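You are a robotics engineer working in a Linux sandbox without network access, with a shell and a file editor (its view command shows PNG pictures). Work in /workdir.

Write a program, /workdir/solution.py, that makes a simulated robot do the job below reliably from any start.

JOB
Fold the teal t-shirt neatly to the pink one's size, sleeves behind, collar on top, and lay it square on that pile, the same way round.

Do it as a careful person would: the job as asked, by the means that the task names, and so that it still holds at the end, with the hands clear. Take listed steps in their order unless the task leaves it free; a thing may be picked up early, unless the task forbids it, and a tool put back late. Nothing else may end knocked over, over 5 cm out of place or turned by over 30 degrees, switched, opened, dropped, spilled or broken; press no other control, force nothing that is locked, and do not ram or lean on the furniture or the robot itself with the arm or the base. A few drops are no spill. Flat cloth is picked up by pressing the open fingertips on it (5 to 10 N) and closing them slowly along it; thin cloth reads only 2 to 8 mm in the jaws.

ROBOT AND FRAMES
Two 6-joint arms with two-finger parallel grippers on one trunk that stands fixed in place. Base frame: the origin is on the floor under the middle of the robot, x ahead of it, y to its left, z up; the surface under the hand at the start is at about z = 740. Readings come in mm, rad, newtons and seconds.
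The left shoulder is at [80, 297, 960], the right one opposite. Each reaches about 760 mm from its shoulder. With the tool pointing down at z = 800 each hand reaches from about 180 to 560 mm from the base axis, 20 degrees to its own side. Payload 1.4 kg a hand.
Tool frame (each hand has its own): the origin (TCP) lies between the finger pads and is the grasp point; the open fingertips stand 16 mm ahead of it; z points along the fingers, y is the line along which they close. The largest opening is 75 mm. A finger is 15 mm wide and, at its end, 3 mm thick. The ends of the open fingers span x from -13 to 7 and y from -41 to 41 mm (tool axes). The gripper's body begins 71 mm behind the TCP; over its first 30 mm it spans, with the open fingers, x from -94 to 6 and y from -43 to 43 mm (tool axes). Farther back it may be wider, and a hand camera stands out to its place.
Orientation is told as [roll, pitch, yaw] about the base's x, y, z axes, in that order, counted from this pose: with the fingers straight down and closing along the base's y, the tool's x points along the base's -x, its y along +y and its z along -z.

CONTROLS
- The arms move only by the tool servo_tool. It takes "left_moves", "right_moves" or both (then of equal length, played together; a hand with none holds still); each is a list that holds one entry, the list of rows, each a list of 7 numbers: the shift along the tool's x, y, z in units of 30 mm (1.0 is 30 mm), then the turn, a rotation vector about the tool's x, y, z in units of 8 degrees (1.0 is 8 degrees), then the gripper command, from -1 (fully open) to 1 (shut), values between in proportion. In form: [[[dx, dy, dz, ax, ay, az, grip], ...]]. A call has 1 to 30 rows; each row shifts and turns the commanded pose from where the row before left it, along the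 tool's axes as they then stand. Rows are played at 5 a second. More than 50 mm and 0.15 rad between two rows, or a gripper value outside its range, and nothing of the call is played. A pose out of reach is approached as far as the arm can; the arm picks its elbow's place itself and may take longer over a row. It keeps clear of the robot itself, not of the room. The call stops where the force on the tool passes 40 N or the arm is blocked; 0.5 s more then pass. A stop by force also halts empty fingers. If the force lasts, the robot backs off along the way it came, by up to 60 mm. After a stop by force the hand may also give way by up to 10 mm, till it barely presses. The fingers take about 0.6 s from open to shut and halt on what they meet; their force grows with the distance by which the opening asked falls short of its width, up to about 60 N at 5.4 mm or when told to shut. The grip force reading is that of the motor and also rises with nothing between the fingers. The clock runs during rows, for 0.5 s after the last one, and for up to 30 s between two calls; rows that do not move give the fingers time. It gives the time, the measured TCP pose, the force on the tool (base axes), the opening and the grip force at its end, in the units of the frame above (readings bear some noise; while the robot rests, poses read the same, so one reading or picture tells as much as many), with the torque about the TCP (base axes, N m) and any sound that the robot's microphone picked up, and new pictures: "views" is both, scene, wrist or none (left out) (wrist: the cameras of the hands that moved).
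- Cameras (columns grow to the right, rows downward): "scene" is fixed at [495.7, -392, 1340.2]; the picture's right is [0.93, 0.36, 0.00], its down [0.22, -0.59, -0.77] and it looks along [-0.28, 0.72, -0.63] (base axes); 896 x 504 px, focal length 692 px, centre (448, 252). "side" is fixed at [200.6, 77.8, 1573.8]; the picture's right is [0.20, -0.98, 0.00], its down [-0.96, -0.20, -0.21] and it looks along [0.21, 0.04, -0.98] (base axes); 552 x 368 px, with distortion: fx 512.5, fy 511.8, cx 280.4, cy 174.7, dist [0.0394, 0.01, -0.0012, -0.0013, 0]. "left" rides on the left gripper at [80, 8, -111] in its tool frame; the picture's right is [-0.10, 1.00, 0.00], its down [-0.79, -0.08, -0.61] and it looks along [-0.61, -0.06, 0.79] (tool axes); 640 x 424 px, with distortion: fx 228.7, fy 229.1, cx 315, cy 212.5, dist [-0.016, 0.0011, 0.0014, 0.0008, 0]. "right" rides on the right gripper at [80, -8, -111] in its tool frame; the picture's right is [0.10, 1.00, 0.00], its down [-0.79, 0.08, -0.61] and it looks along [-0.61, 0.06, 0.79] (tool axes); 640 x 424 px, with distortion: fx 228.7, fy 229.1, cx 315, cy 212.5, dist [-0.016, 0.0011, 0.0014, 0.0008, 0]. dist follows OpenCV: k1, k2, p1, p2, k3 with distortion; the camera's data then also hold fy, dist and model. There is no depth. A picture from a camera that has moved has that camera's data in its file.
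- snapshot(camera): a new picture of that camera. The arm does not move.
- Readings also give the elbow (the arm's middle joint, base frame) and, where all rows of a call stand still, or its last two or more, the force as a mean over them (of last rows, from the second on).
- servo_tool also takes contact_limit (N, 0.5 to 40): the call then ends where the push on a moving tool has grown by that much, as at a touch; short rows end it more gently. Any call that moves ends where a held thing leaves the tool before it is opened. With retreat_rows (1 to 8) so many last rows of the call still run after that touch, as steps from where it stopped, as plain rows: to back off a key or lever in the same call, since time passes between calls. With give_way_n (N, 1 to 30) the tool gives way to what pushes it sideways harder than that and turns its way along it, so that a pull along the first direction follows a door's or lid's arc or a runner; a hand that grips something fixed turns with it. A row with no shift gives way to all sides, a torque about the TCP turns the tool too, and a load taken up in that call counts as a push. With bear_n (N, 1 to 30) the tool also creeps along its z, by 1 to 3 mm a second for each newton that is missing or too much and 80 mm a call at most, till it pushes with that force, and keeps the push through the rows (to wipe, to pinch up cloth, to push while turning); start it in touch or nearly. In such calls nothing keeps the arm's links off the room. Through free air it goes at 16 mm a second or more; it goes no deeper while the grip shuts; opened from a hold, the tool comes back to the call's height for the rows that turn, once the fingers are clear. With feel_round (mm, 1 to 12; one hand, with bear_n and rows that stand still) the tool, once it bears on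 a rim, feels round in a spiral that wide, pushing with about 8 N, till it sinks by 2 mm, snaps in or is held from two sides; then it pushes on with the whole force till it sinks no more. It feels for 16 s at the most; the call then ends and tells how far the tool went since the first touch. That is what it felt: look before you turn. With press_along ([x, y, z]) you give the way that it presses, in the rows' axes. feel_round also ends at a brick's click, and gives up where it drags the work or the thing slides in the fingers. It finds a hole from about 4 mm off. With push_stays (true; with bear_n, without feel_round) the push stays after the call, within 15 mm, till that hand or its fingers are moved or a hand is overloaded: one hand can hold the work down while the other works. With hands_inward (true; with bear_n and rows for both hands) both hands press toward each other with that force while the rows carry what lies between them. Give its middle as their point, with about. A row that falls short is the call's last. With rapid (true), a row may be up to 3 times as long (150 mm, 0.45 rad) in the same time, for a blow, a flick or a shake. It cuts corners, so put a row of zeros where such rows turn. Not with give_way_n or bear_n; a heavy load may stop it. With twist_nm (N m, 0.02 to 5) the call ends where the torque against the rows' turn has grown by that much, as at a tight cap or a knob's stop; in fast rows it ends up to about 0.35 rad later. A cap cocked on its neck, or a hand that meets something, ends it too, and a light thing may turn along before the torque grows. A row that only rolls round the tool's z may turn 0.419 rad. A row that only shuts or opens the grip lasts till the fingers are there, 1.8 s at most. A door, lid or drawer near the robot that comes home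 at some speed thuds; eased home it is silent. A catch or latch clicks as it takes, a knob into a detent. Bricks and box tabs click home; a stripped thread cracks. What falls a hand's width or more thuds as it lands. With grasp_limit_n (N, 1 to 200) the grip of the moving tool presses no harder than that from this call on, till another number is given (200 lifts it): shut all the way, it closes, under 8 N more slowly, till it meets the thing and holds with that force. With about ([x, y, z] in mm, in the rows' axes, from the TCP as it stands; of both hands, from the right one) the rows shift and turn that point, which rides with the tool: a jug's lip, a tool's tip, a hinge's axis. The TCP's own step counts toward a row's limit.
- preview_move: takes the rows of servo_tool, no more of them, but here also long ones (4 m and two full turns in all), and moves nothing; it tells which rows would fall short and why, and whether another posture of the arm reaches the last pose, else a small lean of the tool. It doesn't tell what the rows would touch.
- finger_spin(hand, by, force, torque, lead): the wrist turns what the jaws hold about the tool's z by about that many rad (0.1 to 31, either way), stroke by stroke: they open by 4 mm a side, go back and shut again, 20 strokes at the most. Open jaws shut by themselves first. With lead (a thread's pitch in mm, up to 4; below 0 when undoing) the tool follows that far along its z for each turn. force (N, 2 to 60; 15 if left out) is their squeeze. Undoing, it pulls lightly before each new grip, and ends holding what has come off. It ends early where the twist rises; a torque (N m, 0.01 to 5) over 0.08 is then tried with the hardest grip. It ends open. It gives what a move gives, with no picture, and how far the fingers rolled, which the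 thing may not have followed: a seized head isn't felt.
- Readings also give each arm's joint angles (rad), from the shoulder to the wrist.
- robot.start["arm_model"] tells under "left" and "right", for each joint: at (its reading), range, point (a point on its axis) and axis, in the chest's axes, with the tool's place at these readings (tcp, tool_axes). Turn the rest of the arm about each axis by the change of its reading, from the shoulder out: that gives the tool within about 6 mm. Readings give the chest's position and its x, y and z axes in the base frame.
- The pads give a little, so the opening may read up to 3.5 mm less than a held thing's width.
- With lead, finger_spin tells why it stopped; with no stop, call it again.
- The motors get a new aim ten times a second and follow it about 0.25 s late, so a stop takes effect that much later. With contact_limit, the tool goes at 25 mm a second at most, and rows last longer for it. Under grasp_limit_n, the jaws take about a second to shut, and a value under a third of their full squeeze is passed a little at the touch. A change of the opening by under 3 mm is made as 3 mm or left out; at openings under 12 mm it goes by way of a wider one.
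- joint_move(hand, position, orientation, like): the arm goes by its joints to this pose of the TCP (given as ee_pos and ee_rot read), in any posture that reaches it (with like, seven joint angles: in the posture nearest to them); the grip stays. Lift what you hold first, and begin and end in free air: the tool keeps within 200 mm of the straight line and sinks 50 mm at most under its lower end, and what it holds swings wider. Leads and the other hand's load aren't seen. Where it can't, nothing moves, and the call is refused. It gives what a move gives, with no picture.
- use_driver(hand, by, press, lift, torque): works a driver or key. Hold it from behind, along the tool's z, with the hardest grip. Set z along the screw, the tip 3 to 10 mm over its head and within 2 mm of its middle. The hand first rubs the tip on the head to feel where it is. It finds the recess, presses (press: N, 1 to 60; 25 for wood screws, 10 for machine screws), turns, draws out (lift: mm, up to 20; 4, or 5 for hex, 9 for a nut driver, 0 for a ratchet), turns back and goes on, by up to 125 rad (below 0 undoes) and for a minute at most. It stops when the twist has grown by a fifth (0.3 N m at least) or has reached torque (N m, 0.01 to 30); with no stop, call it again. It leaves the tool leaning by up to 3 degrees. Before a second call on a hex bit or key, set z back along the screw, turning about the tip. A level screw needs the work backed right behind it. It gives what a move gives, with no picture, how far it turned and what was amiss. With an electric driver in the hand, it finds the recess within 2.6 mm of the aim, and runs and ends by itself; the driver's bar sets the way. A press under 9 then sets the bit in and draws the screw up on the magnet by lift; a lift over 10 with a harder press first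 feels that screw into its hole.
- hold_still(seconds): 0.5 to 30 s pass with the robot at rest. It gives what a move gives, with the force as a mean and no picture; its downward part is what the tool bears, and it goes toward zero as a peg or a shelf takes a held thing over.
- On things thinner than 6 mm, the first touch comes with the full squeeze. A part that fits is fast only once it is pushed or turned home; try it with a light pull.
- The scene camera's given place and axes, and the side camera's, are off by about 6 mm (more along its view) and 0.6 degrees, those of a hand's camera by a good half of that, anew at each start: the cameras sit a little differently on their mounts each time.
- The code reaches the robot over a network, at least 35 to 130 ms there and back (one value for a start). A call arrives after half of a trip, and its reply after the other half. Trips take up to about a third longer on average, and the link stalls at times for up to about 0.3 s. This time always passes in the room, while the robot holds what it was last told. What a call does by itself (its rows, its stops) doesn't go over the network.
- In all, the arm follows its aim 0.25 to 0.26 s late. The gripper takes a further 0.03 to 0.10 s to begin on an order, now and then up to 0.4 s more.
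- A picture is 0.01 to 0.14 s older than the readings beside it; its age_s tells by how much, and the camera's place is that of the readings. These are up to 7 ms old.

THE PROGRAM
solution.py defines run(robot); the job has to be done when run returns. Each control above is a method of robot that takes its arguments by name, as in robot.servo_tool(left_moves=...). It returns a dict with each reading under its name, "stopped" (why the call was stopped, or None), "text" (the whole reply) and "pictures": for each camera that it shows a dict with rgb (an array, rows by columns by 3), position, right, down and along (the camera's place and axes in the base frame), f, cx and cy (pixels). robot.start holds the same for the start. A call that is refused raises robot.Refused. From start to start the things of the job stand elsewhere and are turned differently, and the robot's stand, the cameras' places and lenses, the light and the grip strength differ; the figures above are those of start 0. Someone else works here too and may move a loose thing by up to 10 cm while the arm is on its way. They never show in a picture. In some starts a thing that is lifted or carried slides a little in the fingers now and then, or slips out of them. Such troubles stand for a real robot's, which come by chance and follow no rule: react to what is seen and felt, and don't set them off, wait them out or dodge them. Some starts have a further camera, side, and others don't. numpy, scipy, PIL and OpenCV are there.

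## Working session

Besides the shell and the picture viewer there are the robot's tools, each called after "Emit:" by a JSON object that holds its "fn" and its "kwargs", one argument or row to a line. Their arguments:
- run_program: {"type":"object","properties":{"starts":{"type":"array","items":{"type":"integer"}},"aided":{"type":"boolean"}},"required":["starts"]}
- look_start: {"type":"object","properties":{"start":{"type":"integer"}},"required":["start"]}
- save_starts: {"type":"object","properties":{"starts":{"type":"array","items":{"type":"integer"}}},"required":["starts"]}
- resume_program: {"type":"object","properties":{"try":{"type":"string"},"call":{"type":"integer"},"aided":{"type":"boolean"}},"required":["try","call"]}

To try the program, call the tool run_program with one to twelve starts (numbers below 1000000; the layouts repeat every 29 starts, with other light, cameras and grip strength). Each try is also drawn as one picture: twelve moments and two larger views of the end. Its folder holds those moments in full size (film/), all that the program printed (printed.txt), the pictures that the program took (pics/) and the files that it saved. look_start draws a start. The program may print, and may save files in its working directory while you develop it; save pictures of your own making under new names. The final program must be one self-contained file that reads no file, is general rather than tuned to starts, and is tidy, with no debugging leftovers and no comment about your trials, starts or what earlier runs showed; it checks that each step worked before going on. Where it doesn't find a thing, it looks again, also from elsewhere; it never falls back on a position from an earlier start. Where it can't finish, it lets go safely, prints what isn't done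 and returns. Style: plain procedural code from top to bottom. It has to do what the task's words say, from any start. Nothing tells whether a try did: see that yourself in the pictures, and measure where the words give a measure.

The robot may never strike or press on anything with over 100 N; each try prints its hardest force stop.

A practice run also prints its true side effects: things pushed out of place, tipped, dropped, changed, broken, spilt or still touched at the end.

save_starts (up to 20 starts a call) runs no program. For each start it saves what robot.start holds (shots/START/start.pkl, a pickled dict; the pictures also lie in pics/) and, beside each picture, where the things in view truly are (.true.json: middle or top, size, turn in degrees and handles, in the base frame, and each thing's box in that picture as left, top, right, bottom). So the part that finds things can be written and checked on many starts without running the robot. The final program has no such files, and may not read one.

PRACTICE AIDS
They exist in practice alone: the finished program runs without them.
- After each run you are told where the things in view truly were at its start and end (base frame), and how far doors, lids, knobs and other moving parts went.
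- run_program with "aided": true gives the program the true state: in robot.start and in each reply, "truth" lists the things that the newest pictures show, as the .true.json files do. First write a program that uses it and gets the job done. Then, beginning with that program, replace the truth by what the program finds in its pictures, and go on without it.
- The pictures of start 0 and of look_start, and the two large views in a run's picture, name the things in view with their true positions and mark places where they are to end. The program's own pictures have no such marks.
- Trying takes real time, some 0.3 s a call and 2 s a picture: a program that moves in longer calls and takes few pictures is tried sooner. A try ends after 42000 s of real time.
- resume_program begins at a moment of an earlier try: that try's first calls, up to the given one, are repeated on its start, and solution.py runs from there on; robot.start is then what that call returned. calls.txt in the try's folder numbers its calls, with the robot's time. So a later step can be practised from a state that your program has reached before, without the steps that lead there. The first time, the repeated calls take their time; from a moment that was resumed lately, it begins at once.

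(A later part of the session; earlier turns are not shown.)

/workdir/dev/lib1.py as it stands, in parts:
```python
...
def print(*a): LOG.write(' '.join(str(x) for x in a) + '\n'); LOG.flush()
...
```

View /tmp/a.png

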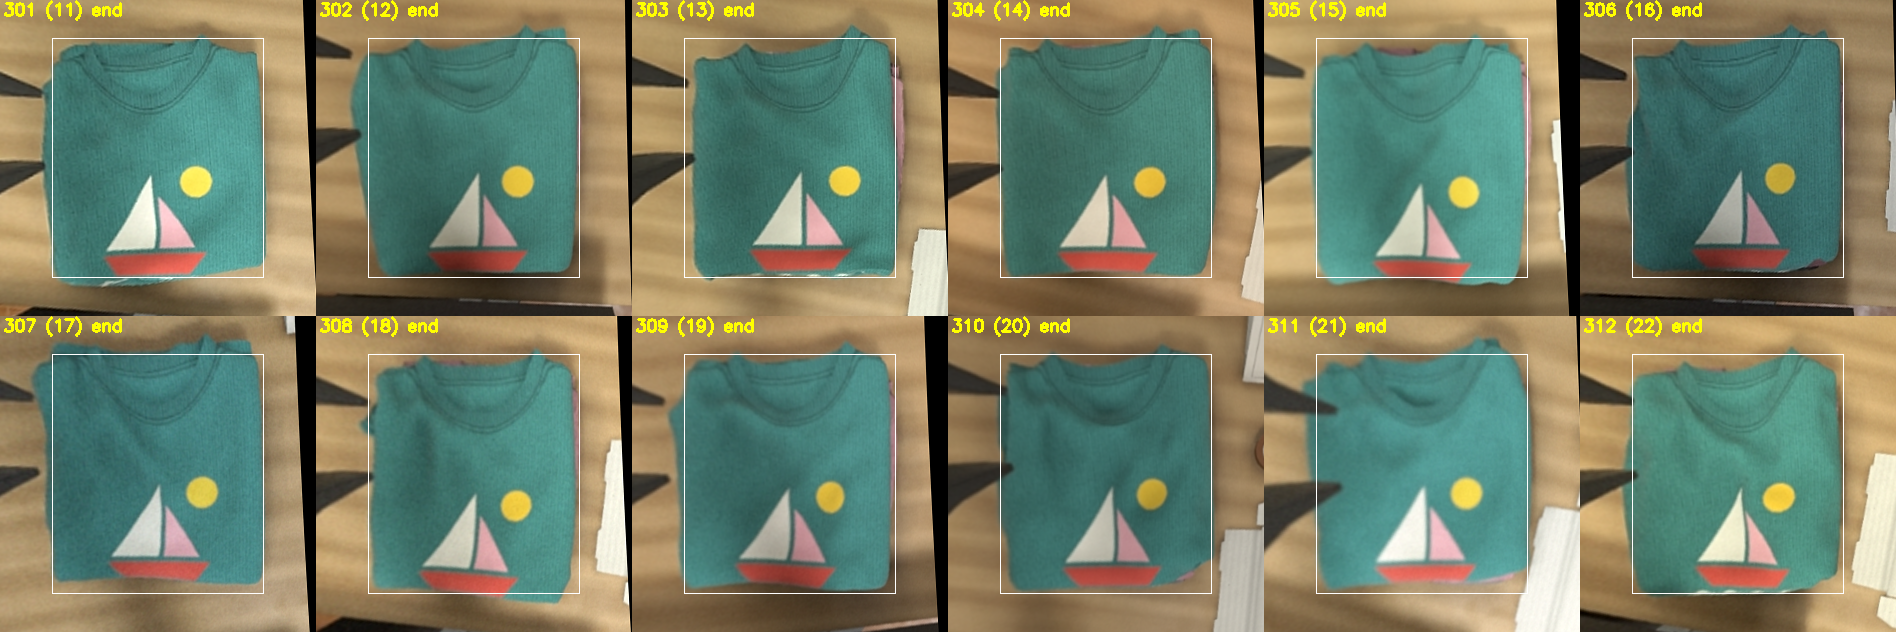

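```bash
cd /workdir && cat dev/final.sh; cat dev/mk.sh; wc -l src/*; cat src/a_head.py src/e_job.py
```

```text
cd /workdir; cat src/a_head.py src/b_kin.py src/c_move.py src/d_see.py src/e_job.py > solution.py
cd /workdir; cat src/a_head.py src/b_kin.py src/c_move.py src/d_see.py src/e_job.py dev/x_dev.py dev/var.py > solution.py
   68 src/a_head.py
  146 src/b_kin.py
   93 src/c_move.py
  224 src/d_see.py
  406 src/e_job.py
  937 total
"""Folds the teal t-shirt and lays it on the pile of folded shirts.

Both hands lift the shirt by its middle and lay it down again with its lower half behind. They then lift
it by its left fold line, so that the left side and sleeve drop behind, and lay it on the pile to and fro,
which puts the right side and sleeve behind too. Every grasp is aimed by the camera of the hand that does it.

Lengths are in mm and angles in degrees. A frame on the table is (x, y, heading); on a shirt, u runs toward
the collar and v to the left. A hand's aim is (x, y, z, yaw, tilt, roll) of its fingertips.
"""
import cv2
import numpy as np
from scipy.optimize import least_squares
from scipy.spatial import cKDTree
from scipy.spatial.transform import Rotation as Rot, Slerp

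LEFT, RIGHT = HANDS = ('left', 'right')
SIDE = {LEFT: 1.0, RIGHT: -1.0}
MOUNT = {hand: np.array([60, 300 * SIDE[hand], 960]) for hand in HANDS}
LINKS = np.array([20, 264, 252.3, 74])   # from the mount to the shoulder, the elbow, the wrist's first and its second joint
UP = np.array([0, 0, 1.0])
DOWN = np.diag([-1.0, 1.0, -1.0])       # tool axes with the fingers straight down
TIP = 16.0                              # fingertips ahead of the TCP
WRIST = np.array([-44, 0, -166 - TIP])  # from the fingertips, in the tool's axes
CAMERA = np.array([80, 0, -111 - TIP])  # likewise
STAND = (182, 865)                      # x of the front and z of the top of the robot's stand
TABLE = 740.0
CLOTH = TABLE + 2                       # top of the flat shirt
PILE_RIM = TABLE + 31                   # middle of the top shirt's rounded edge
PILE_TOP = TABLE + 41
PACKET = PILE_TOP + 15                  # rim of the folded shirt on the pile
TABLE_TOP = np.array([50, 950, -700, 600])   # the range of x and y in which things are looked for
TEAL = np.array([-0.57, -0.02])         # the shirt's tints in white light
GREY = np.array([0.01, -0.05])          # and those of the room

HALF_SHIRT = [(0, 182), (292, 183), (293, 189), (281, 218), (286, 226), (377, 281), (386, 277), (447, 177),
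              (466, 133), (485, 80), (500, 57), (491, 42), (487, 28), (484, 0)]
SHIRT = np.array(HALF_SHIRT + [(u, -v) for u, v in HALF_SHIRT[-2::-1]], float)   # the flat shirt's outline
LENGTH = 484                            # from the hem to the back of the collar
CHEST = np.array([272, 400, -80, 80])   # the range of u and v that holds the print

OVERVIEW = {LEFT: np.array([305.0, 150, 1000, -12, 0, 0]), RIGHT: np.array([280.0, -100, 1000, 8, -5, 0])}
ASIDE = {LEFT: np.array([260.0, 335, 1000, 0, 0, 0]), RIGHT: np.array([260.0, -420, 1000, 0, 0, 0])}
SURVEY = {LEFT: [(367, 110, 946, 59, -13, -1), (333, -10, 968, 36, 37, 70), (280, 170, 940, 29, -7, 64),
                 (400, 285, 1040, -27, 56, -62), (458, 285, 936, -91, -5, 1)],
          RIGHT: [(337, -134, 923, -12, -15, -8), (310, 130, 989, -18, 44, -68), (263, -27, 943, 36, 35, 67),
                  (287, -44, 910, 79, -10, 3)]}
ERROR_SIZES = np.array([2, 1, 1.5, 2.5, 1.5, 2.5, 15, 10, 4, 4, 3, 6])   # of six joints, the arm's place and its camera's
VIEW_NOISE = np.array([0.5, 0.5, 0.5, 2.3, 2.3, 2.3])                    # of a camera's turn and place as one picture tells them

PINCH = 42                              # opening from which the cloth is pinched up
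MIDDLE = 257                            # from the hem to the crease that halves the shirt
ASKEW = {LEFT: -5, RIGHT: 0}            # how much farther from the hem each hand pinches, for a crease that comes out square
SPLAY = {LEFT: -80, RIGHT: 70}          # each hand's yaw against the shirt while it holds that crease
WIDE = 155                              # from the shirt's middle line to each hand on that crease
TAUT = 3                                # each hand draws the crease out by this much
BULGE = 4                               # a side fold bulges out over its fold line by this much
CORNER = 8                              # the left hand pinches the crease this far outside the left fold line
INSET = 3                               # and this far in from the crease's edge
THIN = 2.5                              # a pinch there that is thinner than this has caught only the very edge
SHOULDER = 27                           # the right hand's pinch lies this far short of the neck
SLACK = 5                               # cloth to spare between those two pinches while it hangs
AHEAD = 5                               # the shirt is trailed this far ahead, since it creeps toward the robot
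DRAW = 32                               # after a pleat it is drawn ahead this far as it lands, lest its crease curl under
TRAIL = 250                             # the hands' height over the pile while they trail the shirt to the right
SWING = 87                              # how far to the right of the pile's middle they trail it
LEAD = 12                               # and how much farther the right hand goes
SPREAD = 5                              # the folded shirt widens by this much when it is patted flat
LANDINGS = 4                            # how often the shirt is laid on the pile at the most


# ---------------------------------------------------------------- looking for things

def look(rig, camera):
    """A new picture; that of a hand's camera with the known errors of the arm's readings taken out."""
    view = read_picture(rig['robot'].snapshot(camera=camera)['pictures'][camera], rig['cast'][camera])
    if camera not in HANDS:
        return view
    tip, axes = read_pose(rig, camera)
    view.update(pivot=tip, free=~gripper_mask(view, tip, axes, rig['now'][camera + '_grip_width']))
    shift, turn = misreading(rig, camera, tip, axes)
    return displaced(dict(view, position=view['position'] + axes @ rig['errors'][camera][9:]), turn, shift)


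def overview(rig, hands, step=(0, 0)):
    rig['opening'].update({h: 22 for h in hands})
    glide(rig, [{h: OVERVIEW[h] + aim_at(step, 0, 0) for h in hands}])


def find_shirt(rig, doubt=1.0):
    """The frame of the shirt while it lies flat, as all the cameras that see it agree on it."""
    for step in ((0, 0), (70, 60), (20, -90)):
        overview(rig, HANDS, step)
        fits = [search_shirt(look(rig, h), doubt) for h in HANDS]
        frames = [frame for frame, _, met in fits if met > 0.7]
        if frames:
            return np.mean(frames, axis=0)
    raise Trouble('I do not see the teal t-shirt lying flat')


def learn_errors(rig, hand, shirt):
    """The hand looks at the flat shirt from several sides. Its known shape tells by how much the arm's readings are off."""
    rig['errors'][hand] = np.zeros(len(ERROR_SIZES))
    spread, good = np.diag(ERROR_SIZES ** 2), 0
    for aim in [OVERVIEW[hand], *SURVEY[hand]]:
        glide(rig, [{hand: aim}])
        view = look(rig, hand)
        frame, lean = shirt, np.zeros(3)
        for _ in range(2):
            frame, more, met = match(leaned(view, lean), flat_rim(view), OUTLINE, frame, 30)
            lean += more
        if met > 0.75:
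            rig['chests'].append(chest_of(leaned(view, lean), frame, CLOTH))
            turn = Rot.from_rotvec([0, 0, shirt[2] - frame[2]], degrees=True) * Rot.from_rotvec([*lean[:2], 0], degrees=True)
            twist = np.r_[turn.as_rotvec(degrees=True), place(shirt, within(frame, view['pivot'])) - view['pivot'][:2], lean[2]]
            effect = effects(hand, *read_pose(rig, hand))
            gain = spread @ effect.T @ np.linalg.inv(effect @ spread @ effect.T + np.diag(VIEW_NOISE ** 2))
            rig['errors'][hand] += gain @ twist
            spread, good = spread - gain @ effect @ spread, good + 1
    glide(rig, [{hand: OVERVIEW[hand]}, {hand: ASIDE[hand]}])
    return good >= 3


def calibrate(rig):
    """Finds the flat shirt, and by it the errors of both arms' readings."""
    for _ in range(3):
        before = look(rig, 'scene')
        shirt = find_shirt(rig, 10)
        frame, _, met = match(before, flat_rim(before), OUTLINE, shirt, 2)
        if met > 0.35 and abs(frame[2] - shirt[2]) < 10 and np.linalg.norm(frame[:2] - shirt[:2]) < 50:
            shirt = np.r_[(place(frame, (200, 0)) + place(shirt, (200, 0))) / 2 - 200 * heading(frame[2]), frame[2]]
        glide(rig, [{RIGHT: ASIDE[RIGHT]}])
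        if all([learn_errors(rig, h, shirt) for h in HANDS]) and not stirred(before, look(rig, 'scene')):
            return shirt
    raise Trouble('I could not get my bearings from the teal t-shirt')


def spot_pile(rig):
    """Roughly the middle of the pink shirt."""
    for step in ((0, 0), (110, -110), (0, -280)):
        overview(rig, [RIGHT], step)
        patch = pink_patch(look(rig, RIGHT))
        if len(patch) > 4000:
            return patch.mean(0)
    raise Trouble('I do not see the pink t-shirt')


def find_pile(rig, middle):
    """The pink shirt's frame, size and outline, and from where it was seen; it is looked for first about the given middle."""
    for _ in range(4):
        glide(rig, [{RIGHT: aim_at((max(0.7 * middle[0] + 47, 250), middle[1] + 215), 1005, -4, -4)}])
        view = look(rig, RIGHT)
        patch = pink_patch(view)
        if len(patch) < 4000:
            middle = spot_pile(rig)
            continue
        frame, length, widths = measure(patch, 0)
        model = model_of(view, pile_rim(view), frame, PILE_RIM)
        model = model[(abs(model[:, :2]) < np.array([length, widths.max()]) / 2 + 12).all(1)]
        if len(np.unique(np.arctan2(model[:, 1], model[:, 0]) // 0.1)) > 53 and np.linalg.norm(frame[:2] - middle) < 20:
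            return dict(frame=frame, length=length, width=widths.max(), model=model, viewpoint=rig['aim'][RIGHT])
        middle = frame[:2]
    raise Trouble('I do not see the whole of the pink t-shirt')


def follow_pile(rig, pile, hand, leeway):
    """The pile's frame; a new one if the part of it that this hand's camera sees has moved by more than the leeway."""
    view = look(rig, hand)
    rim = pile_rim(view)
    view['free'] &= ~grown(view['teal'], 5)
    fits = [match(view, rim, pile['model'], moved(pile['frame'], u, v)) for u in (0, -70, 70) for v in (0, -70, 70)]
    frame, _, best = max(fits, key=lambda fit: fit[2])
    stayed = any(met > 0.5 and np.linalg.norm(near[:2] - pile['frame'][:2]) < leeway for near, _, met in fits)
    return pile['frame'] if stayed or best < 0.8 or len(rim[0]) < 120 else frame


def find_halved(rig, crease):
    """The frames of the halved shirt's crease and collar; it is looked for about the given crease."""
    for step in ((-20, -20), (-20, -90), (40, 40)):
        glide(rig, [{LEFT: OVERVIEW[LEFT] + aim_at(step, 0, 0), RIGHT: aim_at((330, -220), 980, 20)}])
        view = look(rig, LEFT)
        shirt, alike = search_print(rig, view, moved(crease, -MIDDLE, 0), CLOTH + 6)
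        edge, _, met = match(view, flat_rim(view), CREASE, moved(shirt, MIDDLE + 5, 0), 0.3)
        edge = moved(edge, 0, within(edge, place(shirt, (MIDDLE + 5, 0)))[1])
        reach = within(edge, largest_patch(from_above(view, view['teal'], CLOTH + 6, 2)))[:, 0]
        if alike > 0.7 and met > 0.4 and -35 < reach.min() and reach.max() < MIDDLE + 45:
            return edge, moved(shirt, LENGTH, 0)
    raise Trouble('the shirt does not lie neatly halved')


# ---------------------------------------------------------------- the job

def pinch(rig, grips, least=1.5, level=TABLE):
    """Pinches the cloth up at grips, (x, y, yaw, tilt) for each hand; tells whether it was there and is held."""
    hands = list(grips)
    before = look(rig, 'scene')

    def over(height):
        return {h: aim_at((x, y), level + height, yaw, tilt) for h, (x, y, yaw, tilt) in grips.items()}

    rig['opening'].update({h: PINCH for h in hands})
    glide(rig, [over(90), over(40)])
    if not stirred(before, look(rig, 'scene')):
        glide(rig, [over(17)], 100)
        for hand in hands:
            bear(rig, hand, [PINCH] * 8, 0.4)
        for hand in hands:
            bear(rig, hand, [*range(PINCH - 4, 7, -4), 0, 0, 0], 0.9)
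        set_fingers(rig, hands, 0)
        shift(rig, hands, [(0, 0, 50)], watch=False)
        if all(holds(rig, h) and rig['now'][h + '_grip_width'] > least for h in hands):
            rig['picked'].update(over(22))
            return True
        glide(rig, [over(22)], 100, watch=False)
        set_fingers(rig, hands, 22)
    shift(rig, hands, [(0, 0, 90)])
    return False


def take_middle(rig, shirt):
    """Both hands pinch the flat shirt half way up, near its sides."""
    def grip(hand, frame):
        spot, yaw = place(frame, (MIDDLE + ASKEW[hand], SIDE[hand] * WIDE)), frame[2] + SPLAY[hand]
        return (*spot, yaw, least_tilt(rig, hand, spot, yaw))

    for _ in range(4):
        glide(rig, [{h: aim_at(grip(h, shirt)[:2], TABLE + 130, *grip(h, shirt)[2:]) for h in HANDS}])
        views = {h: look(rig, h) for h in HANDS}
        fits = {h: match(view, flat_rim(view), OUTLINE, shirt) for h, view in views.items()}
        if min(met for _, _, met in fits.values()) > 0.5 and pinch(rig, {h: grip(h, fits[h][0]) for h in HANDS}):
            return
        shirt = find_shirt(rig)
    raise Trouble('I could not pick up the shirt')


def halve(rig, crease):
    """Hangs the shirt from its middle and lays it down toward the robot, so that its lower half ends up behind."""
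    def key(frame, u, height):
        return {h: aim_at(place(frame, (u, SIDE[h] * (WIDE + TAUT))), TABLE + height, frame[2] + SPLAY[h], 5) for h in HANDS}

    middle = np.mean([fingertips(rig, h)[:2] for h in HANDS], axis=0)
    above = np.r_[place(crease, (MIDDLE + 2, 0)), crease[2]]
    start = np.r_[middle, crease[2]]
    glide(rig, [key(start + 0.15 * (above - start), 0, 170), key(start + 0.5 * (above - start), 0, 275), key(above, 0, 285)], 140)
    for way in (((MIDDLE - 5, 242), (160, 165)), ((96, 97), (20, 40), (0, 15))):
        glide(rig, [key(crease, u, height) for u, height in way], 120, watch=False)
    let_go(rig, HANDS, -15 * heading(crease[2]))


def take_side(rig, crease, fold):
    """Both hands pinch the halved shirt on its left fold line, the left one at the crease and the right one at the shoulder.

    Returns where they hold it, as u from the middle of its length; and the turn of the line between them against the shirt.
    """
    for inward in INSET + 4 * np.arange(4):
        crease, neck = find_halved(rig, crease)
        corner = place(crease, (inward, fold + CORNER))
        if pinch(rig, {LEFT: (*corner, crease[2] - 8, min(4, 0.45 * (corner[0] - STAND[0] - 95)))}):
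            break
    else:
        raise Trouble('I could not pick up the halved shirt')
    shortfall = 8 if rig['now']['left_grip_width'] < THIN else 0
    rig['picked'][LEFT] = aim_at(corner, TABLE + 35, crease[2] - 8, 12, 55)
    glide(rig, [rig['picked']], 125)
    neck, yaw = moved(neck, 0, 14, -4), crease[2] + 25
    spot = place(neck, (-SHOULDER, fold))
    tilt = least_tilt(rig, RIGHT, spot, yaw)
    glide(rig, [{RIGHT: aim_at(spot - (0, 120), TABLE + 170, yaw, tilt)}])
    for short in SHOULDER + 10 * np.arange(4):
        glide(rig, [{RIGHT: aim_at(spot - (0, 45), TABLE + 110, yaw, tilt)}])
        view = look(rig, RIGHT)
        found, _, met = match(view, flat_rim(view), COLLAR, neck, 0.3)
        if met > 0.78 and np.linalg.norm(found[:2] - neck[:2]) < 25:
            neck = found
        spot = place(np.r_[neck[:2], crease[2]], (-short, fold))
        if pinch(rig, {RIGHT: (*spot, yaw, tilt)}, 3.5):
            along, aside = within((*corner, crease[2]), spot)
            start = (inward - along - short) / 2 - shortfall
            return {LEFT: start, RIGHT: start + np.hypot(along, aside) - SLACK}, np.degrees(np.arctan2(aside, along))
    raise Trouble('I could not pick up the shoulder')


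def across(rig, aim):
    """The left hand's aim, tilted till it is within reach with the camera clear of the right shoulder; or None."""
    for tilt in sorted(range(-30, 11, 2), key=lambda tilt: abs(tilt - aim[4])):
        tilted = aim_at(aim[:2], aim[2], aim[3], tilt, aim[5])
        tip, axes = as_read(rig, LEFT, tilted)
        if room(LEFT, tip, axes[None])[0] > 0.035 and np.linalg.norm((tip + axes @ CAMERA - MOUNT[RIGHT])[:2]) > 118:
            return tilted


def lay_keys(rig, frame, held, fold, trim, draw=0):
    """The hands' aims for laying the hanging shirt on the pile: down on its left, trailing it to the right, and back in an arc.

    trim tells how much farther ahead to land it, and how much farther to the right to trail its crease and its shoulder;
    draw, how far to draw it ahead as it touches down, if the robot's stand leaves room for that.
    """
    def key(v, height, turns, u, lead=0):
        spots = {LEFT: place(frame, (held[LEFT] + u, v)), RIGHT: place(frame, (held[RIGHT] + u, v - lead))}
        return {h: aim_at(spots[h], PILE_TOP + height, frame[2] + turns[h][0], *turns[h][1:]) for h in HANDS}

    high = {LEFT: (0, -30, 82), RIGHT: (25, 52, -15)}
    far = {LEFT: (0, -30, 90), RIGHT: (18, 56, -4)}
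    over = {LEFT: (-8, 0, 80), RIGHT: (25, 38, -18)}
    back = {LEFT: (-8, 0, 62), RIGHT: (25, 22, -20)}
    low = {LEFT: (-8, -9, 38), RIGHT: (25, 12, -10)}
    u, lead = AHEAD + trim[0], np.clip(LEAD + trim[2] - trim[1], 0, 30)
    draw = np.clip(place(frame, (held[LEFT] + u, 94))[0] - STAND[0] - 6, 0, draw)
    for swing in np.arange(SWING + trim[1], 20, -2):
        slant = TRAIL + min(0.45 * (SWING + trim[1] - swing), 16 + 0.4 * max(trim[1], 0))
        keys = [key(132, 400, high, u - draw), key(132, 370, high, u - draw), key(94, 313, high, u - draw),
                key(57, TRAIL + 15, high, u - 0.3 * draw), key(7, TRAIL, high, u), key(-swing, slant, far, u, lead),
                key(-swing, 208, far, u, lead), key(-0.38 * swing, 180, over, u, lead / 2), key(17, 125, back, u / 2)]
        keys = [{**aims, LEFT: across(rig, aims[LEFT])} for aims in keys]
        if all(aims[LEFT] is not None for aims in keys):
            return keys + [key(59, 72, back, -1), key(fold - 30, 35, low, -3), key(fold - 16, 18, low, -3)]
    raise Trouble('the pile is out of reach')


def hang(rig, end):
    """Lifts the halved shirt off the table by its left fold line, and carries it part of the way to the aims end."""
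    start = dict(rig['aim'])

    def between(way, turned, z):
        change = {h: end[h] - start[h] for h in HANDS}
        return {h: np.r_[start[h][:2] + way * change[h][:2], z, start[h][3:] + turned * change[h][3:]] for h in HANDS}

    glide(rig, [between(0.05, 0.3, TABLE + 170), between(0.2, 0.8, TABLE + 350), between(0.45, 0.8, PILE_TOP + 400)], 125)


def retake(rig, frame, keys, shoulder):
    """The right hand pinches the shoulder again where it let go, and both lift the shirt off the pile; tells whether they did."""
    yaw = frame[2] + 25
    for step in ((2, 18), (-4, 10)):
        spot = place((*shoulder, frame[2]), step)
        tilt = least_tilt(rig, RIGHT, spot, yaw)
        glide(rig, [{RIGHT: aim_at(spot + 40 * heading(frame[2] - 90), PILE_TOP + 190, yaw, tilt)}])
        if pinch(rig, {RIGHT: (*spot, yaw, tilt)}, 3.5, PILE_TOP + 14):
            high = {h: keys[0][h] + aim_at(95 * heading(frame[2] - 90), -170, 0) for h in HANDS}
            clear = [{h: high[h] + aim_at(v * heading(frame[2] + 90), 170, 0) for h in HANDS} for v in (50, 190)]
            glide(rig, [keys[-3], keys[-4], high, *clear], 160)
            return True
    return False


def lay_on_pile(rig, pile, fold, held, turn):
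    """Lays the halved shirt on the pile to and fro, so that both sides end up behind.

    The left hand keeps hold while the right one looks at the result; a shirt that lies badly is lifted and laid again.
    """
    trim, draw = np.array([np.clip(2 * turn - 7, -6, 8), 0, 0]), 0
    hang(rig, lay_keys(rig, pile['frame'], held, fold, trim)[0])
    pile['frame'] = follow_pile(rig, pile, LEFT, 45)
    away = 22 * heading(pile['frame'][2] + 90)
    for landing in range(1, LANDINGS + 1):
        frame = pile['frame']
        keys = lay_keys(rig, frame, held, fold, trim, draw)
        glide(rig, keys[:1], 125)
        glide(rig, keys[1:7], 110, watch=False)
        glide(rig, keys[7:], 110, watch=False)
        rig['picked'] = dict(keys[-1])
        if landing == LANDINGS or not holds(rig, LEFT):
            break
        glide(rig, [{LEFT: keys[-1][LEFT] + aim_at((0, 0), 3, 8, 3, 20)}], watch=False)
        shoulder = fingertips(rig, RIGHT)[:2]
        let_go(rig, [RIGHT], away)
        faults, off = inspect(rig, pile, SPREAD)
        if max(faults.values()) <= 1 or not retake(rig, frame, keys, shoulder):
            glide(rig, [{LEFT: keys[-1][LEFT]}], watch=False)
            break
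        if faults.get('it has a pleat', 0) > 1:
            off, draw = np.array([off[0] + 10, max(off[1] + 10, 9), off[2]]), DRAW
        trim = np.clip(trim + off * [0.6, -1, -1] - [0, 8, 8], -22, 22)
    let_go(rig, [h for h in HANDS if rig['opening'][h] == 0], away)


def over_pile(frame, way, yaw):
    """The right hand's aims for a way over the pile, each point of which is (u, v, height)."""
    return [{RIGHT: aim_at(place(frame, (u, v)), PILE_TOP + height, frame[2] + yaw)} for u, v, height in way]


def smooth(rig, frame):
    """Pats both side folds flat."""
    spots = [(-70, -85), (25, -85), (45, 80), (-55, 80)]
    draw_back(rig)
    rig['opening'][RIGHT] = 56
    glide(rig, over_pile(frame, [(*spots[0], 100)], 75))
    glide(rig, over_pile(frame, [(*spot, height) for spot in spots for height in (62, 2, 3, 62)], 75), 130)


def sides_of(patch, pile):
    """For the pile's far, left, near and right edge: how far each point of the patch lies beyond it, and where along it."""
    half = np.array([pile['length'] + 2, pile['width'] + 6]) / 2
    return [sign * within(pile['frame'], patch)[:, [axis, 1 - axis]] - (half[axis], 0) for sign in (1, -1) for axis in (0, 1)]


def inspect(rig, pile, spread=0):
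    """Looks at the folded shirt from above. Where the pink shirt shows beside it, the pile's frame is put right.

    Returns each fault that it may have once it has widened by spread, as a share of what is allowed; and how far its near
    right corner lies beyond the pile's near edge, and its near and far right corners beyond the pile's right edge.
    """
    frame, teal, pink = pile['frame'], 0, 0
    rig['opening'][RIGHT] = 22
    for v in (45, -25):
        glide(rig, over_pile(frame, [(0, v, 260)], 88))
        view = look(rig, RIGHT)
        teal = np.maximum(teal, from_above(view, view['teal'], PACKET, 2))
        pink = np.maximum(pink, from_above(view, view['pink'] & view['free'], PILE_RIM, 2))
    patch = largest_patch(teal)
    shirt, alike = search_print(rig, view, moved(frame, -pile['length'] / 2 - MIDDLE, 0), PACKET)
    if len(patch) < 4000 or alike < 0.6:
        return {'the shirt does not lie on the pile with its front up': 2}, np.zeros(3)
    sides = sides_of(patch, pile)
    first, middle, last = (np.array([side[abs(side[:, 1] - at) < 25, 0].max(initial=-50) for side in sides])
                           for at in (-70, 0, 70))
    beyond = np.array([side[:, 0].max() for side in sides])
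    bare = np.array([side[:, 0].max() for side in sides_of(largest_patch(np.maximum(teal, pink)), pile)])
    bare *= (bare > 16) & (bare > beyond + 12)
    astray = bare[:2] - bare[2:]
    pile['frame'] = moved(frame, *astray)
    beyond -= np.r_[astray, -astray]
    collar = within(frame, place(shirt, (CHEST[1], 0)))[1]
    print('Its far, left, near and right edges lie %d, %d, %d and %d mm beyond those of the pink shirt.' % tuple(beyond))
    edges = (first + middle + last) / 3
    faults = {'it is not of the pink shirt\'s size': abs(edges[:2] + edges[2:] + [0, spread]).max() / 25,
              'it does not lie on the pile edge to edge': abs(beyond).max() / 25,
              'it is not square': abs(last - first).max() / 30,
              'a part sticks out': max(side[:, 0].max() - edge for side, edge in zip(sides, middle)) / 15,
              'the collar is not in the middle': abs(collar) / 28,
              'it has a pleat': furrow(view, frame) / 0.18}
    return faults, np.array([last[2], last[3], first[3] + 5])


def do_job(rig):
    shirt = calibrate(rig)
    pile = find_pile(rig, spot_pile(rig))
    fold = pile['width'] / 2 - BULGE
    beside = max(place(pile['frame'], (u, pile['width'] / 2))[1] for u in (-120, 120)) + 185
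    crease = np.array([308, np.clip(beside, -10, 30), 0])
    halved = False
    for _ in range(4):
        try:
            if not halved:
                take_middle(rig, shirt)
                halve(rig, crease)
                halved = True
            glide(rig, [{RIGHT: pile['viewpoint']}])
            pile['frame'] = follow_pile(rig, pile, RIGHT, 10)
            lay_on_pile(rig, pile, fold, *take_side(rig, crease, fold))
            smooth(rig, pile['frame'])
            return [fault for fault, share in inspect(rig, pile)[0].items() if share > 1]
        except Slip as slip:
            print('Starting this step again:', slip)
            put_back(rig)
            draw_back(rig)
    raise Trouble('the shirt kept slipping out of the fingers')


def run(robot):
    rig = dict(robot=robot, now=robot.start, opening={h: 75 for h in HANDS}, aim={h: np.zeros(6) for h in HANDS},
               errors={h: np.zeros(len(ERROR_SIZES)) for h in HANDS}, chests=[], picked={},
               cast={camera: colour_cast(picture) for camera, picture in robot.start['pictures'].items()})
    try:
        wrong = do_job(rig)
    except Trouble as trouble:
        wrong = [str(trouble)]
    try:
        if rig['picked']:
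            put_back(rig)
        draw_back(rig)
    except Trouble as trouble:
        set_fingers(rig, HANDS, 75)
        wrong.append(str(trouble))
    print('Not done: ' + '; '.join(wrong) + '.' if wrong else 'Done: the teal t-shirt lies folded on the pile.')
```

```bash
cd /workdir && bash dev/final.sh && awk 'length>130' solution.py | wc -l && python3 -c "import solution; print('ok')" && cp solution.py dev/final_049.py && cat src/b_kin.py src/c_move.py src/d_see.py
```

```text
0
ok


# ---------------------------------------------------------------- arm geometry

def heading(degrees):
    return np.array([np.cos(np.radians(degrees)), np.sin(np.radians(degrees))])


def aim_at(spot, z, yaw, tilt=0, roll=0):
    return np.array([*spot, z, yaw, tilt, roll], float)


def tool_axes(yaw, tilt, roll):
    """Tool turned by yaw about the vertical, its fingers pointing ahead by tilt and to the right by roll."""
    return Rot.from_euler('ZXY', [yaw, -roll, -tilt], degrees=True).as_matrix() @ DOWN


def outward(hand, point):
    """The level direction from the hand's shoulder to the point."""
    way = np.r_[point[:2] - MOUNT[hand][:2], 0]
    return way / np.linalg.norm(way)


def arm_angles(hand, tip, axes):
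    """For each of these tool axes with the fingertips at tip: the arm's angles from the shoulder out, and its stretch."""
    x, z = axes[:, :, 0], axes[:, :, 2]
    wrist = tip + axes @ WRIST - MOUNT[hand]
    turn = np.arctan2(wrist[:, 1], wrist[:, 0])
    out = np.c_[np.cos(turn), np.sin(turn), 0 * turn]
    sideways = np.arcsin(np.clip(np.cross(out, z)[:, 2], -1, 1))
    pitch = np.arctan2((z * out).sum(1), z[:, 2]) % (2 * np.pi)
    ahead = (wrist * out).sum(1) - LINKS[0] - LINKS[3] * np.sin(pitch)
    up = wrist[:, 2] - LINKS[3] * np.cos(pitch)
    stretch = (ahead ** 2 + up ** 2 - LINKS[1] ** 2 - LINKS[2] ** 2) / (2 * LINKS[1] * LINKS[2])
    bend = np.arccos(np.clip(stretch, -1, 1))
    shoulder = np.arctan2(ahead, up) - np.arctan2(LINKS[2] * np.sin(bend), LINKS[1] + LINKS[2] * np.cos(bend))
    front = np.cos(pitch)[:, None] * out - np.sin(pitch)[:, None] * UP
    roll = np.arctan2((np.cross(front, x) * z).sum(1), (front * x).sum(1))
    return np.array([turn, shoulder, bend, pitch - shoulder - bend, sideways, roll, stretch])


def effects(hand, tip, axes):
    """How each error of an arm turns (rows 0 to 2) and shifts (rows 3 to 5) its hand's camera about the fingertips.

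    The errors are those of its six joints, of the place of the whole arm, and of the camera's place on the gripper.
    """
    turn, *bends = arm_angles(hand, tip, axes[None])[:4, 0]
    out, across = np.array([[np.cos(turn), np.sin(turn), 0], [-np.sin(turn), np.cos(turn), 0]])
    links = [np.sin(slope) * out + np.cos(slope) * UP for slope in (np.pi / 2, *np.cumsum(bends))]
    points = MOUNT[hand] + np.cumsum([0 * UP, *(LINKS[:, None] * links), 0 * UP], axis=0)
    pins = np.array([UP, across, across, across, np.cross(across, links[3]), axes[:, 2]])
    return np.block([[pins.T, np.zeros((3, 6))], [np.radians(np.cross(pins, tip - points)).T, np.eye(3), axes]])


def misreading(rig, hand, tip, axes):
    """The shift and the turn that take a pose of the fingertips as it is read to the true one."""
    twist = effects(hand, tip, axes)[:, :9] @ rig['errors'][hand][:9]
    return twist[3:], Rot.from_rotvec(twist[:3], degrees=True).as_matrix()


def room(hand, tip, axes):
    """How far (about in rad) each of these tool axes, with the fingertips at tip, is from the arm's limits."""
    _, _, bend, nod, sideways, roll, stretch = arm_angles(hand, tip, axes)
    joints = [3 * (0.97 - stretch), 2.76 - bend, 1.5 - abs(nod - 0.24), 1.45 - abs(sideways), 2.0 - abs(roll)]
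    bulk = np.array([[80, 0, -127], [-75, 20, -101], [-75, -20, -101], [-10, 25, -101], [-10, -25, -101]])
    points = tip + np.einsum('nij,kj->nki', axes, bulk)
    stand = np.maximum(points[..., 0] - STAND[0], points[..., 2] - STAND[1]) - [8, 31, 31, 23, 23]
    return np.min(joints + [stand.min(1) / 100], axis=0)


def posture(hand, tip, wanted, before):
    """Tool axes within reach that are nearest to those wanted: leaned along the arm and turned as little as may be."""
    if room(hand, tip, wanted[None])[0] > 0.03:
        return wanted
    lean, sway, turn = (a.ravel() for a in np.meshgrid(np.arange(-20, 96, 3.0), np.arange(-24, 25, 6.0), np.arange(-48, 49, 8.0)))
    x, y, _ = outward(hand, tip)
    axes = (Rot.from_rotvec(np.outer(lean, [y, -x, 0]) + np.outer(sway, [x, y, 0]), degrees=True)
            * Rot.from_rotvec(np.outer(turn, [0, 0, 1]), degrees=True)).as_matrix() @ wanted
    jump = np.degrees(np.arccos(np.clip((np.einsum('nij,ij->n', axes, before) - 1) / 2, -1, 1)))
    cost = lean ** 2 + 2 * sway ** 2 + 2 * turn ** 2 + jump ** 2 + 1e6 * np.maximum(0.03 - room(hand, tip, axes), 0)
    return axes[cost.argmin()]


def as_read(rig, hand, aim):
    """The fingertips' place and the tool's axes as they will be read when the hand is truly at aim."""
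    tip, axes = np.array(aim[:3], float), tool_axes(*aim[3:])
    shift, turn = misreading(rig, hand, tip, axes)
    return tip - shift, turn.T @ axes


def least_tilt(rig, hand, spot, yaw):
    """The smallest tilt with which the hand reaches this spot of the table at ease."""
    for tilt in range(46):
        tip, axes = as_read(rig, hand, aim_at(spot, TABLE, yaw, tilt))
        if room(hand, tip, axes[None])[0] > 0.06:
            break
    return tilt


def read_pose(rig, hand):
    """Where the fingertips are read to be, and the tool's axes."""
    axes = Rot.from_euler('xyz', rig['now'][hand + '_ee_rot']).as_matrix() @ DOWN
    return np.array(rig['now'][hand + '_ee_pos']) + TIP * axes[:, 2], axes


def fingertips(rig, hand):
    tip, axes = read_pose(rig, hand)
    return tip + misreading(rig, hand, tip, axes)[0]


def grip_value(opening):
    return float(np.clip(1 - opening / 37.5, -1, 1))


def plan(rig, keys, speed):
    """Poses, row by row, through keys, each of which maps the hands that move to their aims; and each key's row."""
    hands = list(keys[0])
    tips = {h: [read_pose(rig, h)[0]] for h in hands}
    axes = {h: [read_pose(rig, h)[1]] for h in hands}
    last = {h: np.r_[fingertips(rig, h), rig['aim'][h][3:]] for h in hands}
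    marks = []
    for key in keys:
        change = {h: np.array(key[h], float) - last[h] for h in hands}
        steps = int(max(np.abs(change[h] * [1, 1, 1, 2, 2, 2]).max() for h in hands) / 35) + 1
        for h in hands:
            for share in np.arange(1, steps + 1) / steps:
                tip, wanted = as_read(rig, h, last[h] + share * change[h])
                tips[h].append(tip)
                axes[h].append(posture(h, tip, wanted, axes[h][-1]))
            last[h] = np.array(key[h], float)
        marks.append(len(tips[hands[0]]) - 1)
    turns = {h: Rot.from_matrix(axes[h]) for h in hands}
    effort = np.max([np.linalg.norm(np.diff(tips[h], axis=0), axis=1) / (speed / 5) for h in hands]
                    + [(turns[h][:-1].inv() * turns[h][1:]).magnitude() / 0.13 for h in hands], axis=0)
    clock = np.r_[0, np.cumsum(effort + 1e-6)]
    pace = np.r_[0, 0.5, np.ones(int(clock[-1])), 0.5]
    times = np.minimum(np.cumsum(pace) / pace.sum(), 1) * clock[-1]
    path = {h: (np.array([np.interp(times, clock, c) for c in np.transpose(tips[h])]).T,
                Slerp(clock, turns[h])(times).as_matrix()) for h in hands}
    return path, np.searchsorted(times, clock[marks] - 1e-6)


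def rows_along(tips, axes, opening):
    shifts = np.einsum('nij,ni->nj', axes[:-1], np.diff(tips - TIP * axes[:, :, 2], axis=0)) / 30
    turns = Rot.from_matrix(axes[:-1].transpose(0, 2, 1) @ axes[1:]).as_rotvec(degrees=True) / 8
    return np.c_[shifts, turns, np.full(len(shifts), grip_value(opening))].tolist()


# ---------------------------------------------------------------- moving

class Trouble(Exception):
    """A step of the job did not work."""


class Slip(Trouble):
    """The shirt has slipped out of a hand."""


def play(rig, rows, **options):
    try:
        rig['now'] = rig['robot'].servo_tool(**{hand + '_moves': [rows[hand]] for hand in rows}, **options)
    except rig['robot'].Refused as refusal:
        rig['now'] = dict(rig['robot'].hold_still(seconds=0.5), stopped='refused: %s' % refusal)


def holds(rig, hand):
    return rig['opening'][hand] == 0 and 1.2 < rig['now'][hand + '_grip_width'] < 12


def glide(rig, keys, speed=220, watch=True):
    """Moves the hands through keys, and makes sure that those which hold the shirt keep it."""
    holding = [hand for hand in HANDS if holds(rig, hand) and (watch or hand not in keys[0])]
    for _ in range(3):
        path, marks = plan(rig, keys, speed)
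        for first in range(0, marks[-1], 30):
            part = slice(first, first + 31)
            play(rig, {h: rows_along(tips[part], axes[part], rig['opening'][h]) for h, (tips, axes) in path.items()})
            lost = [hand for hand in holding if not holds(rig, hand)]
            if rig['now']['stopped'] or lost:
                break
        row = first + np.argmin(sum(np.linalg.norm(path[h][0][part] - read_pose(rig, h)[0], axis=1) for h in path))
        reached = min(np.searchsorted(marks, row), len(keys) - 1)
        rig['aim'].update({h: np.array(keys[reached if rig['now']['stopped'] or lost else -1][h], float) for h in path})
        if lost:
            raise Slip('the shirt slipped out of the %s hand' % lost[0])
        if not rig['now']['stopped']:
            return
        if not any(word in rig['now']['stopped'] for word in ('left the tool', 'refused')):
            break
        keys = keys[reached:]
    raise Trouble('an arm was stopped: ' + rig['now']['stopped'])


def shift(rig, hands, steps, watch=True):
    """Moves the hands by steps, each counted from where they are now."""
    tips = {h: fingertips(rig, h) for h in hands}
    glide(rig, [{h: (*(tips[h] + step), *rig['aim'][h][3:]) for h in hands} for step in steps], 125, watch)


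def skid(rig, hand):
    """The way, in the tool's axes, by which the soft arm lets the fingertips skid under the pinching force."""
    tip, axes = read_pose(rig, hand)
    out = outward(hand, tip)
    return (5 + 36 * (axes[:, 2] @ out)) * out @ axes


def bear(rig, hand, openings, against_skid):
    """Presses the fingertips straight down while the fingers go through the openings."""
    step = -against_skid * skid(rig, hand) / 30 / len(openings)
    rows = [[*(step + [0.01 * (-1) ** i, 0, 0]).tolist(), 0, 0, 0, grip_value(opening)] for i, opening in enumerate(openings)]
    play(rig, {hand: rows}, bear_n=6, press_along=(-read_pose(rig, hand)[1][2]).tolist())


def set_fingers(rig, hands, opening):
    rig['opening'].update({h: opening for h in hands})
    play(rig, {h: [[0, 0, 0, 0, 0, 0, grip_value(opening)]] * 2 for h in hands})


def let_go(rig, hands, away=(0, 0)):
    """Opens the fingers just enough and draws them off the cloth, a little toward away and then up."""
    set_fingers(rig, hands, 22)
    rig['picked'] = {h: aim for h, aim in rig['picked'].items() if h not in hands}
    shift(rig, hands, [(*away, 12), (*away, 70)])


def put_back(rig):
    """Lays what the hands still hold down where it was picked up, and lets go."""
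    picked = rig['picked']
    if any(holds(rig, h) for h in picked):
        tips = {h: fingertips(rig, h) for h in picked}
        halfway = {h: aim_at((tips[h] + picked[h][:3])[:2] / 2, tips[h][2], *rig['aim'][h][3:]) for h in picked}
        glide(rig, [halfway, picked], 100, watch=False)
    let_go(rig, HANDS)


def draw_back(rig):
    """Takes both hands up and away; first the one that reaches farther across."""
    for hand in sorted(HANDS, key=lambda h: SIDE[h] * fingertips(rig, h)[1]):
        glide(rig, [{hand: OVERVIEW[hand]}])


# ---------------------------------------------------------------- seeing

def place(frame, points):
    """Points given in a frame on the table, in the base frame."""
    cos, sin = heading(frame[2])
    return np.asarray(points, float)[..., :2] @ [[cos, sin], [-sin, cos]] + frame[:2]


def moved(frame, u, v, turn=0):
    """The frame that lies at (u, v) in this one."""
    return np.r_[place(frame, (u, v)), frame[2] + turn]


def within(frame, points):
    """Points given in the base frame, in a frame on the table."""
    cos, sin = heading(frame[2])
    return (np.asarray(points, float)[..., :2] - frame[:2]) @ [[cos, -sin], [sin, cos]]


def along_outline(corners, z):
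    """Points 1 mm apart round a polygon, at the height z."""
    ring = np.vstack([corners, corners[:1]])
    way = np.r_[0, np.cumsum(np.linalg.norm(np.diff(ring, axis=0), axis=1))]
    at = np.arange(0, way[-1])
    return np.c_[np.interp(at, way, ring[:, 0]), np.interp(at, way, ring[:, 1]), np.full(len(at), z)]


OUTLINE = along_outline(SHIRT, CLOTH)
CREASE = np.array([(0, v, CLOTH + 2) for v in range(-150, 151)])
COLLAR = OUTLINE[OUTLINE[:, 0] > LENGTH - 9] + [-LENGTH, 0, 4]


def tints(rgb):
    """Red and blue against green, as logarithms, so that shade does not change them."""
    shade = np.log(cv2.GaussianBlur(rgb.astype(np.float32), (0, 0), 1.0) + 6)
    return shade[..., [0, 2]] - shade[..., [1]]


def colour_cast(picture):
    """How far a camera's colours are off: roughly as the grey room shows it, and better by the teal shirt."""
    tint = tints(picture['rgb']).reshape(-1, 2)
    grey = np.median(tint, axis=0)
    teal = tint[tint[:, 0] < grey[0] - 0.35]
    return np.median(teal, axis=0) - TEAL if len(teal) > 2000 else grey - GREY


def to_pixels(view, points):
    seen = (points - view['position']) @ view['axes'].T
    return seen[:, :2] / np.maximum(seen[:, 2:], 1.0) * np.diag(view['lens'])[:2] + view['lens'][:2, 2]


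def to_level(view, pixels, z):
    rays = np.c_[pixels, np.ones(len(pixels))] @ np.linalg.inv(view['lens']).T @ view['axes']
    return view['position'] + rays * (z - view['position'][2]) / np.minimum(rays[:, 2:], -1e-3)


def read_picture(picture, cast):
    """A picture without its lens distortion, sorted into colours."""
    lens = np.array([[picture['f'], 0, picture['cx']], [0, picture.get('fy', picture['f']), picture['cy']], [0, 0, 1]])
    rgb = cv2.undistort(picture['rgb'], lens, np.array(picture.get('dist', np.zeros(5)), float))
    red, blue = np.moveaxis(tints(rgb) - cast, -1, 0)
    sure = (red < -0.38) & (abs(blue) < 0.15)
    teal = (red < -0.2) & grown(sure, 3)
    position = np.array(picture['position'], float)
    axes = np.array([picture['right'], picture['down'], picture['along']], float)
    return dict(lens=lens, position=position, pivot=position, axes=axes, free=np.ones_like(teal), teal=teal,
                shade=np.log(cv2.GaussianBlur(rgb[..., 1], (0, 0), 1.0) + 6.0),
                wood=(red > 0.04) & (red < 0.42) & (blue < -0.16),
                pink=(red + blue > 0.12) & (blue > -0.1) & (red < 0.6) & (rgb[..., 0] > 70 * np.exp(cast[0])))


def gripper_mask(view, tip, axes, opening):
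    """The part of a hand camera's picture that its gripper may hide."""
    ends = [(x, y * (opening / 2 + 7), 4) for x in (-17, 11) for y in (-1, 1)]
    body = [(x, y * 54, z) for x in (-96, 10) for y in (-1, 1) for z in (-75, -117)]
    hull = cv2.convexHull(to_pixels(view, tip + np.array(ends + body) @ axes.T).astype(np.int32))
    return cv2.fillConvexPoly(np.zeros(view['teal'].shape, np.uint8), hull, 1) > 0


def grown(mask, pixels):
    return cv2.dilate(mask.astype(np.uint8), np.ones((2 * pixels + 1, 2 * pixels + 1))) > 0


def displaced(view, turn, shift):
    """The view with its camera turned about the pivot and shifted."""
    pivot = view['pivot'] + shift
    return dict(view, axes=view['axes'] @ turn.T, pivot=pivot, position=pivot + turn @ (view['position'] - view['pivot']))


def leaned(view, lean):
    """The view with its camera turned about the x and y axes by lean[:2], and raised by lean[2]."""
    return displaced(view, Rot.from_rotvec([*lean[:2], 0], degrees=True).as_matrix(), [0, 0, lean[2]])


def rim_of(inside, outside):
    """Pixels on the rim of the patches of inside where outside borders them, and the rim's normals there."""
    soft = cv2.GaussianBlur(inside.astype(np.float32), (0, 0), 1.5)
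    rims = cv2.findContours((soft > 0.5).astype(np.uint8), cv2.RETR_LIST, cv2.CHAIN_APPROX_NONE)[0]
    pixels = np.vstack([np.zeros((0, 2), int)] + [rim[:, 0] for rim in rims if len(rim) > 30])
    pixels = pixels[np.pad(grown(outside, 4)[3:-3, 3:-3], 3)[pixels[:, 1], pixels[:, 0]]]
    slope = np.dstack(np.gradient(soft)[::-1])[pixels[:, 1], pixels[:, 0]]
    normals = -slope / (np.linalg.norm(slope, axis=1, keepdims=True) + 1e-6)
    return pixels + 0.5 * normals, normals


def from_above(view, picture, z, step, frame=(0, 0, 0), box=TABLE_TOP):
    """A box of the frame on the level z, as seen from above: cell (i, j) lies at step * (i, j) from the box's corner."""
    cells = np.moveaxis(np.mgrid[box[0]:box[1]:step, box[2]:box[3]:step], 0, -1)
    points = np.c_[place(frame, cells).reshape(-1, 2), np.full(cells.size // 2, z)]
    pixels = to_pixels(view, points).reshape(cells.shape).astype(np.float32)
    return cv2.remap(picture.astype(np.float32), pixels, None, cv2.INTER_LINEAR)


def largest_patch(top):
    """Points 2 mm apart that fill the hull of the largest patch in a picture of the table top from above."""
    top = cv2.morphologyEx((top > 0.5).astype(np.uint8), cv2.MORPH_OPEN, np.ones((3, 3)))
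    rims = cv2.findContours(top, cv2.RETR_EXTERNAL, cv2.CHAIN_APPROX_SIMPLE)[0]
    patch = np.zeros_like(top)
    if rims:
        cv2.fillPoly(patch, [cv2.convexHull(max(rims, key=cv2.contourArea))], 1)
    return 2.0 * np.argwhere(patch) + TABLE_TOP[::2]


def pink_patch(view):
    return largest_patch(from_above(view, view['pink'], PILE_RIM, 2))


def measure(patch, near):
    """The frame in the middle of a four-sided patch, headed about along near; its length, and its widths along it."""
    edge = cv2.minAreaRect(patch.astype(np.float32))[2]
    frame = np.r_[patch.mean(0), near + (edge - near + 45) % 90 - 45]
    for _ in range(3):
        u, v = within(frame, patch).T
        bands = np.linspace(u.min() + 45, u.max() - 45, 9)
        sides = np.array([(v[abs(u - band) < 3].min(), v[abs(u - band) < 3].max()) for band in bands])
        slope, offset = np.polyfit(bands, sides.mean(1), 1)
        frame = np.r_[place(frame, [(u.min() + u.max()) / 2, offset]), frame[2] + np.degrees(slope)]
    return frame, np.ptp(u), np.ptp(sides, axis=1)


def flat_rim(view):
    return rim_of(view['teal'], view['wood'])


def pile_rim(view):
    return rim_of(view['pink'], ~grown(view['teal'] | ~view['free'], 9))


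def model_of(view, rim, frame, z):
    """A rim as points in the frame, to find the same thing again from elsewhere."""
    points = within(frame, to_level(view, rim[0], z))
    return np.c_[points, np.full(len(points), z)]


def match(view, rim, model, frame, doubt=1.0):
    """Lays the model's points on the rim. The camera may lean a little, the more the greater the doubt about it.

    Returns the model's frame, the lean, and the share of the model in view that has met the rim.
    """
    pixels, normals = rim
    if len(pixels) < 60:
        return np.array(frame), np.zeros(3), 0.0

    def drawn(guess, points):
        return to_pixels(leaned(view, guess[3:]), np.c_[place(guess, points), points[:, 2]])

    def misses(guess, points, weight):
        return np.r_[weight * ((drawn(guess, points) - pixels) * normals).sum(1), (guess - start) / leeway]

    guess = start = np.r_[frame, 0, 0, 0].astype(float)
    leeway = np.r_[10, 10, 3, doubt * np.array([0.05, 0.05, 0.3])]
    for reach in (25, 25, 18, 12, 8, 8, 5, 3, 2, 2):
        gaps, nearest = cKDTree(drawn(guess, model)).query(pixels)
        guess = least_squares(misses, guess, args=(model[nearest], 1 / (1 + (gaps / reach) ** 2)), max_nfev=4).x
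    spots = drawn(guess, model)
    inside = spots[(spots > 0).all(1) & (spots < np.array(view['free'].shape[::-1]) - 1).all(1)]
    inside = inside[view['free'][inside[:, 1].astype(int), inside[:, 0].astype(int)]]
    return guess[:3], guess[3:], (cKDTree(pixels).query(inside)[0] < 3).sum() / max(len(inside), 150)


def search_shirt(view, doubt):
    """The best match of the flat shirt's outline anywhere in view."""
    top = from_above(view, view['teal'] * 1.0 - view['wood'], CLOTH, 5)
    rim, fits = flat_rim(view), []
    for angle in range(-40, 41, 10):
        frame = np.r_[-300 * heading(angle), angle]
        corners = (place(frame, SHIRT)[:, ::-1] / 5 + 70).round().astype(np.int32)
        shape = cv2.fillPoly(np.zeros((141, 141), np.uint8), [corners], 1)
        score = cv2.filter2D(top, -1, (2.0 * shape - grown(shape, 8)).astype(np.float32), borderType=cv2.BORDER_CONSTANT)
        frame[:2] += 5.0 * np.array(np.unravel_index(score.argmax(), score.shape)) + TABLE_TOP[::2]
        fits.append(match(view, rim, OUTLINE, frame, doubt))
    return max(fits, key=lambda fit: fit[2])


def chest_of(view, frame, z, margin=0):
    """What is not teal on the chest of a shirt that lies in this frame, seen from above."""
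    return from_above(view, view['free'] & ~view['teal'], z, 2, frame, CHEST + margin * np.array([-1, 1, -1, 1]))


def search_print(rig, view, frame, z):
    """The shirt's frame, as the print on its chest tells it, looked for about the given one; and how alike the print is."""
    known, middle, fits = np.sort(rig['chests'], axis=0)[-2], CHEST[:2].mean(), []
    for angle in frame[2] + np.arange(-20, 21):
        turned = np.r_[place(frame, (middle, 0)) - middle * heading(angle), angle]
        score = cv2.matchTemplate(chest_of(view, turned, z, 130), known, cv2.TM_CCOEFF_NORMED)
        fits.append((np.r_[place(turned, 2 * np.array(np.unravel_index(score.argmax(), score.shape)) - 130), angle], score.max()))
    return max(fits, key=lambda fit: fit[1])


def furrow(view, frame):
    """How dark a line of shade runs across the near right quarter of the folded shirt, as a pleat there casts it."""
    teal, shade = (from_above(view, view[layer], PACKET, 1, frame, (-145, 0, -120, -30)) for layer in ('teal', 'shade'))
    cloth = (cv2.morphologyEx(teal, cv2.MORPH_CLOSE, np.ones((9, 1))) > 0.99).astype(np.uint8)
    shade = cv2.blur(np.minimum(shade, np.percentile(shade, 80)) * cloth, (9, 1))
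    dips = cv2.morphologyEx(shade, cv2.MORPH_BLACKHAT, np.ones((15, 1))) * cv2.erode(cloth, np.ones((17, 7)))
    return np.percentile(dips[20:125, 10:80].max(0), 82)


def stirred(before, after):
    """Whether the shirt has moved between two pictures of a fixed camera."""
    changed = before['teal'] & after['wood'] | before['wood'] & after['teal']
    return (~grown(~changed, 4)).sum() > 150
```

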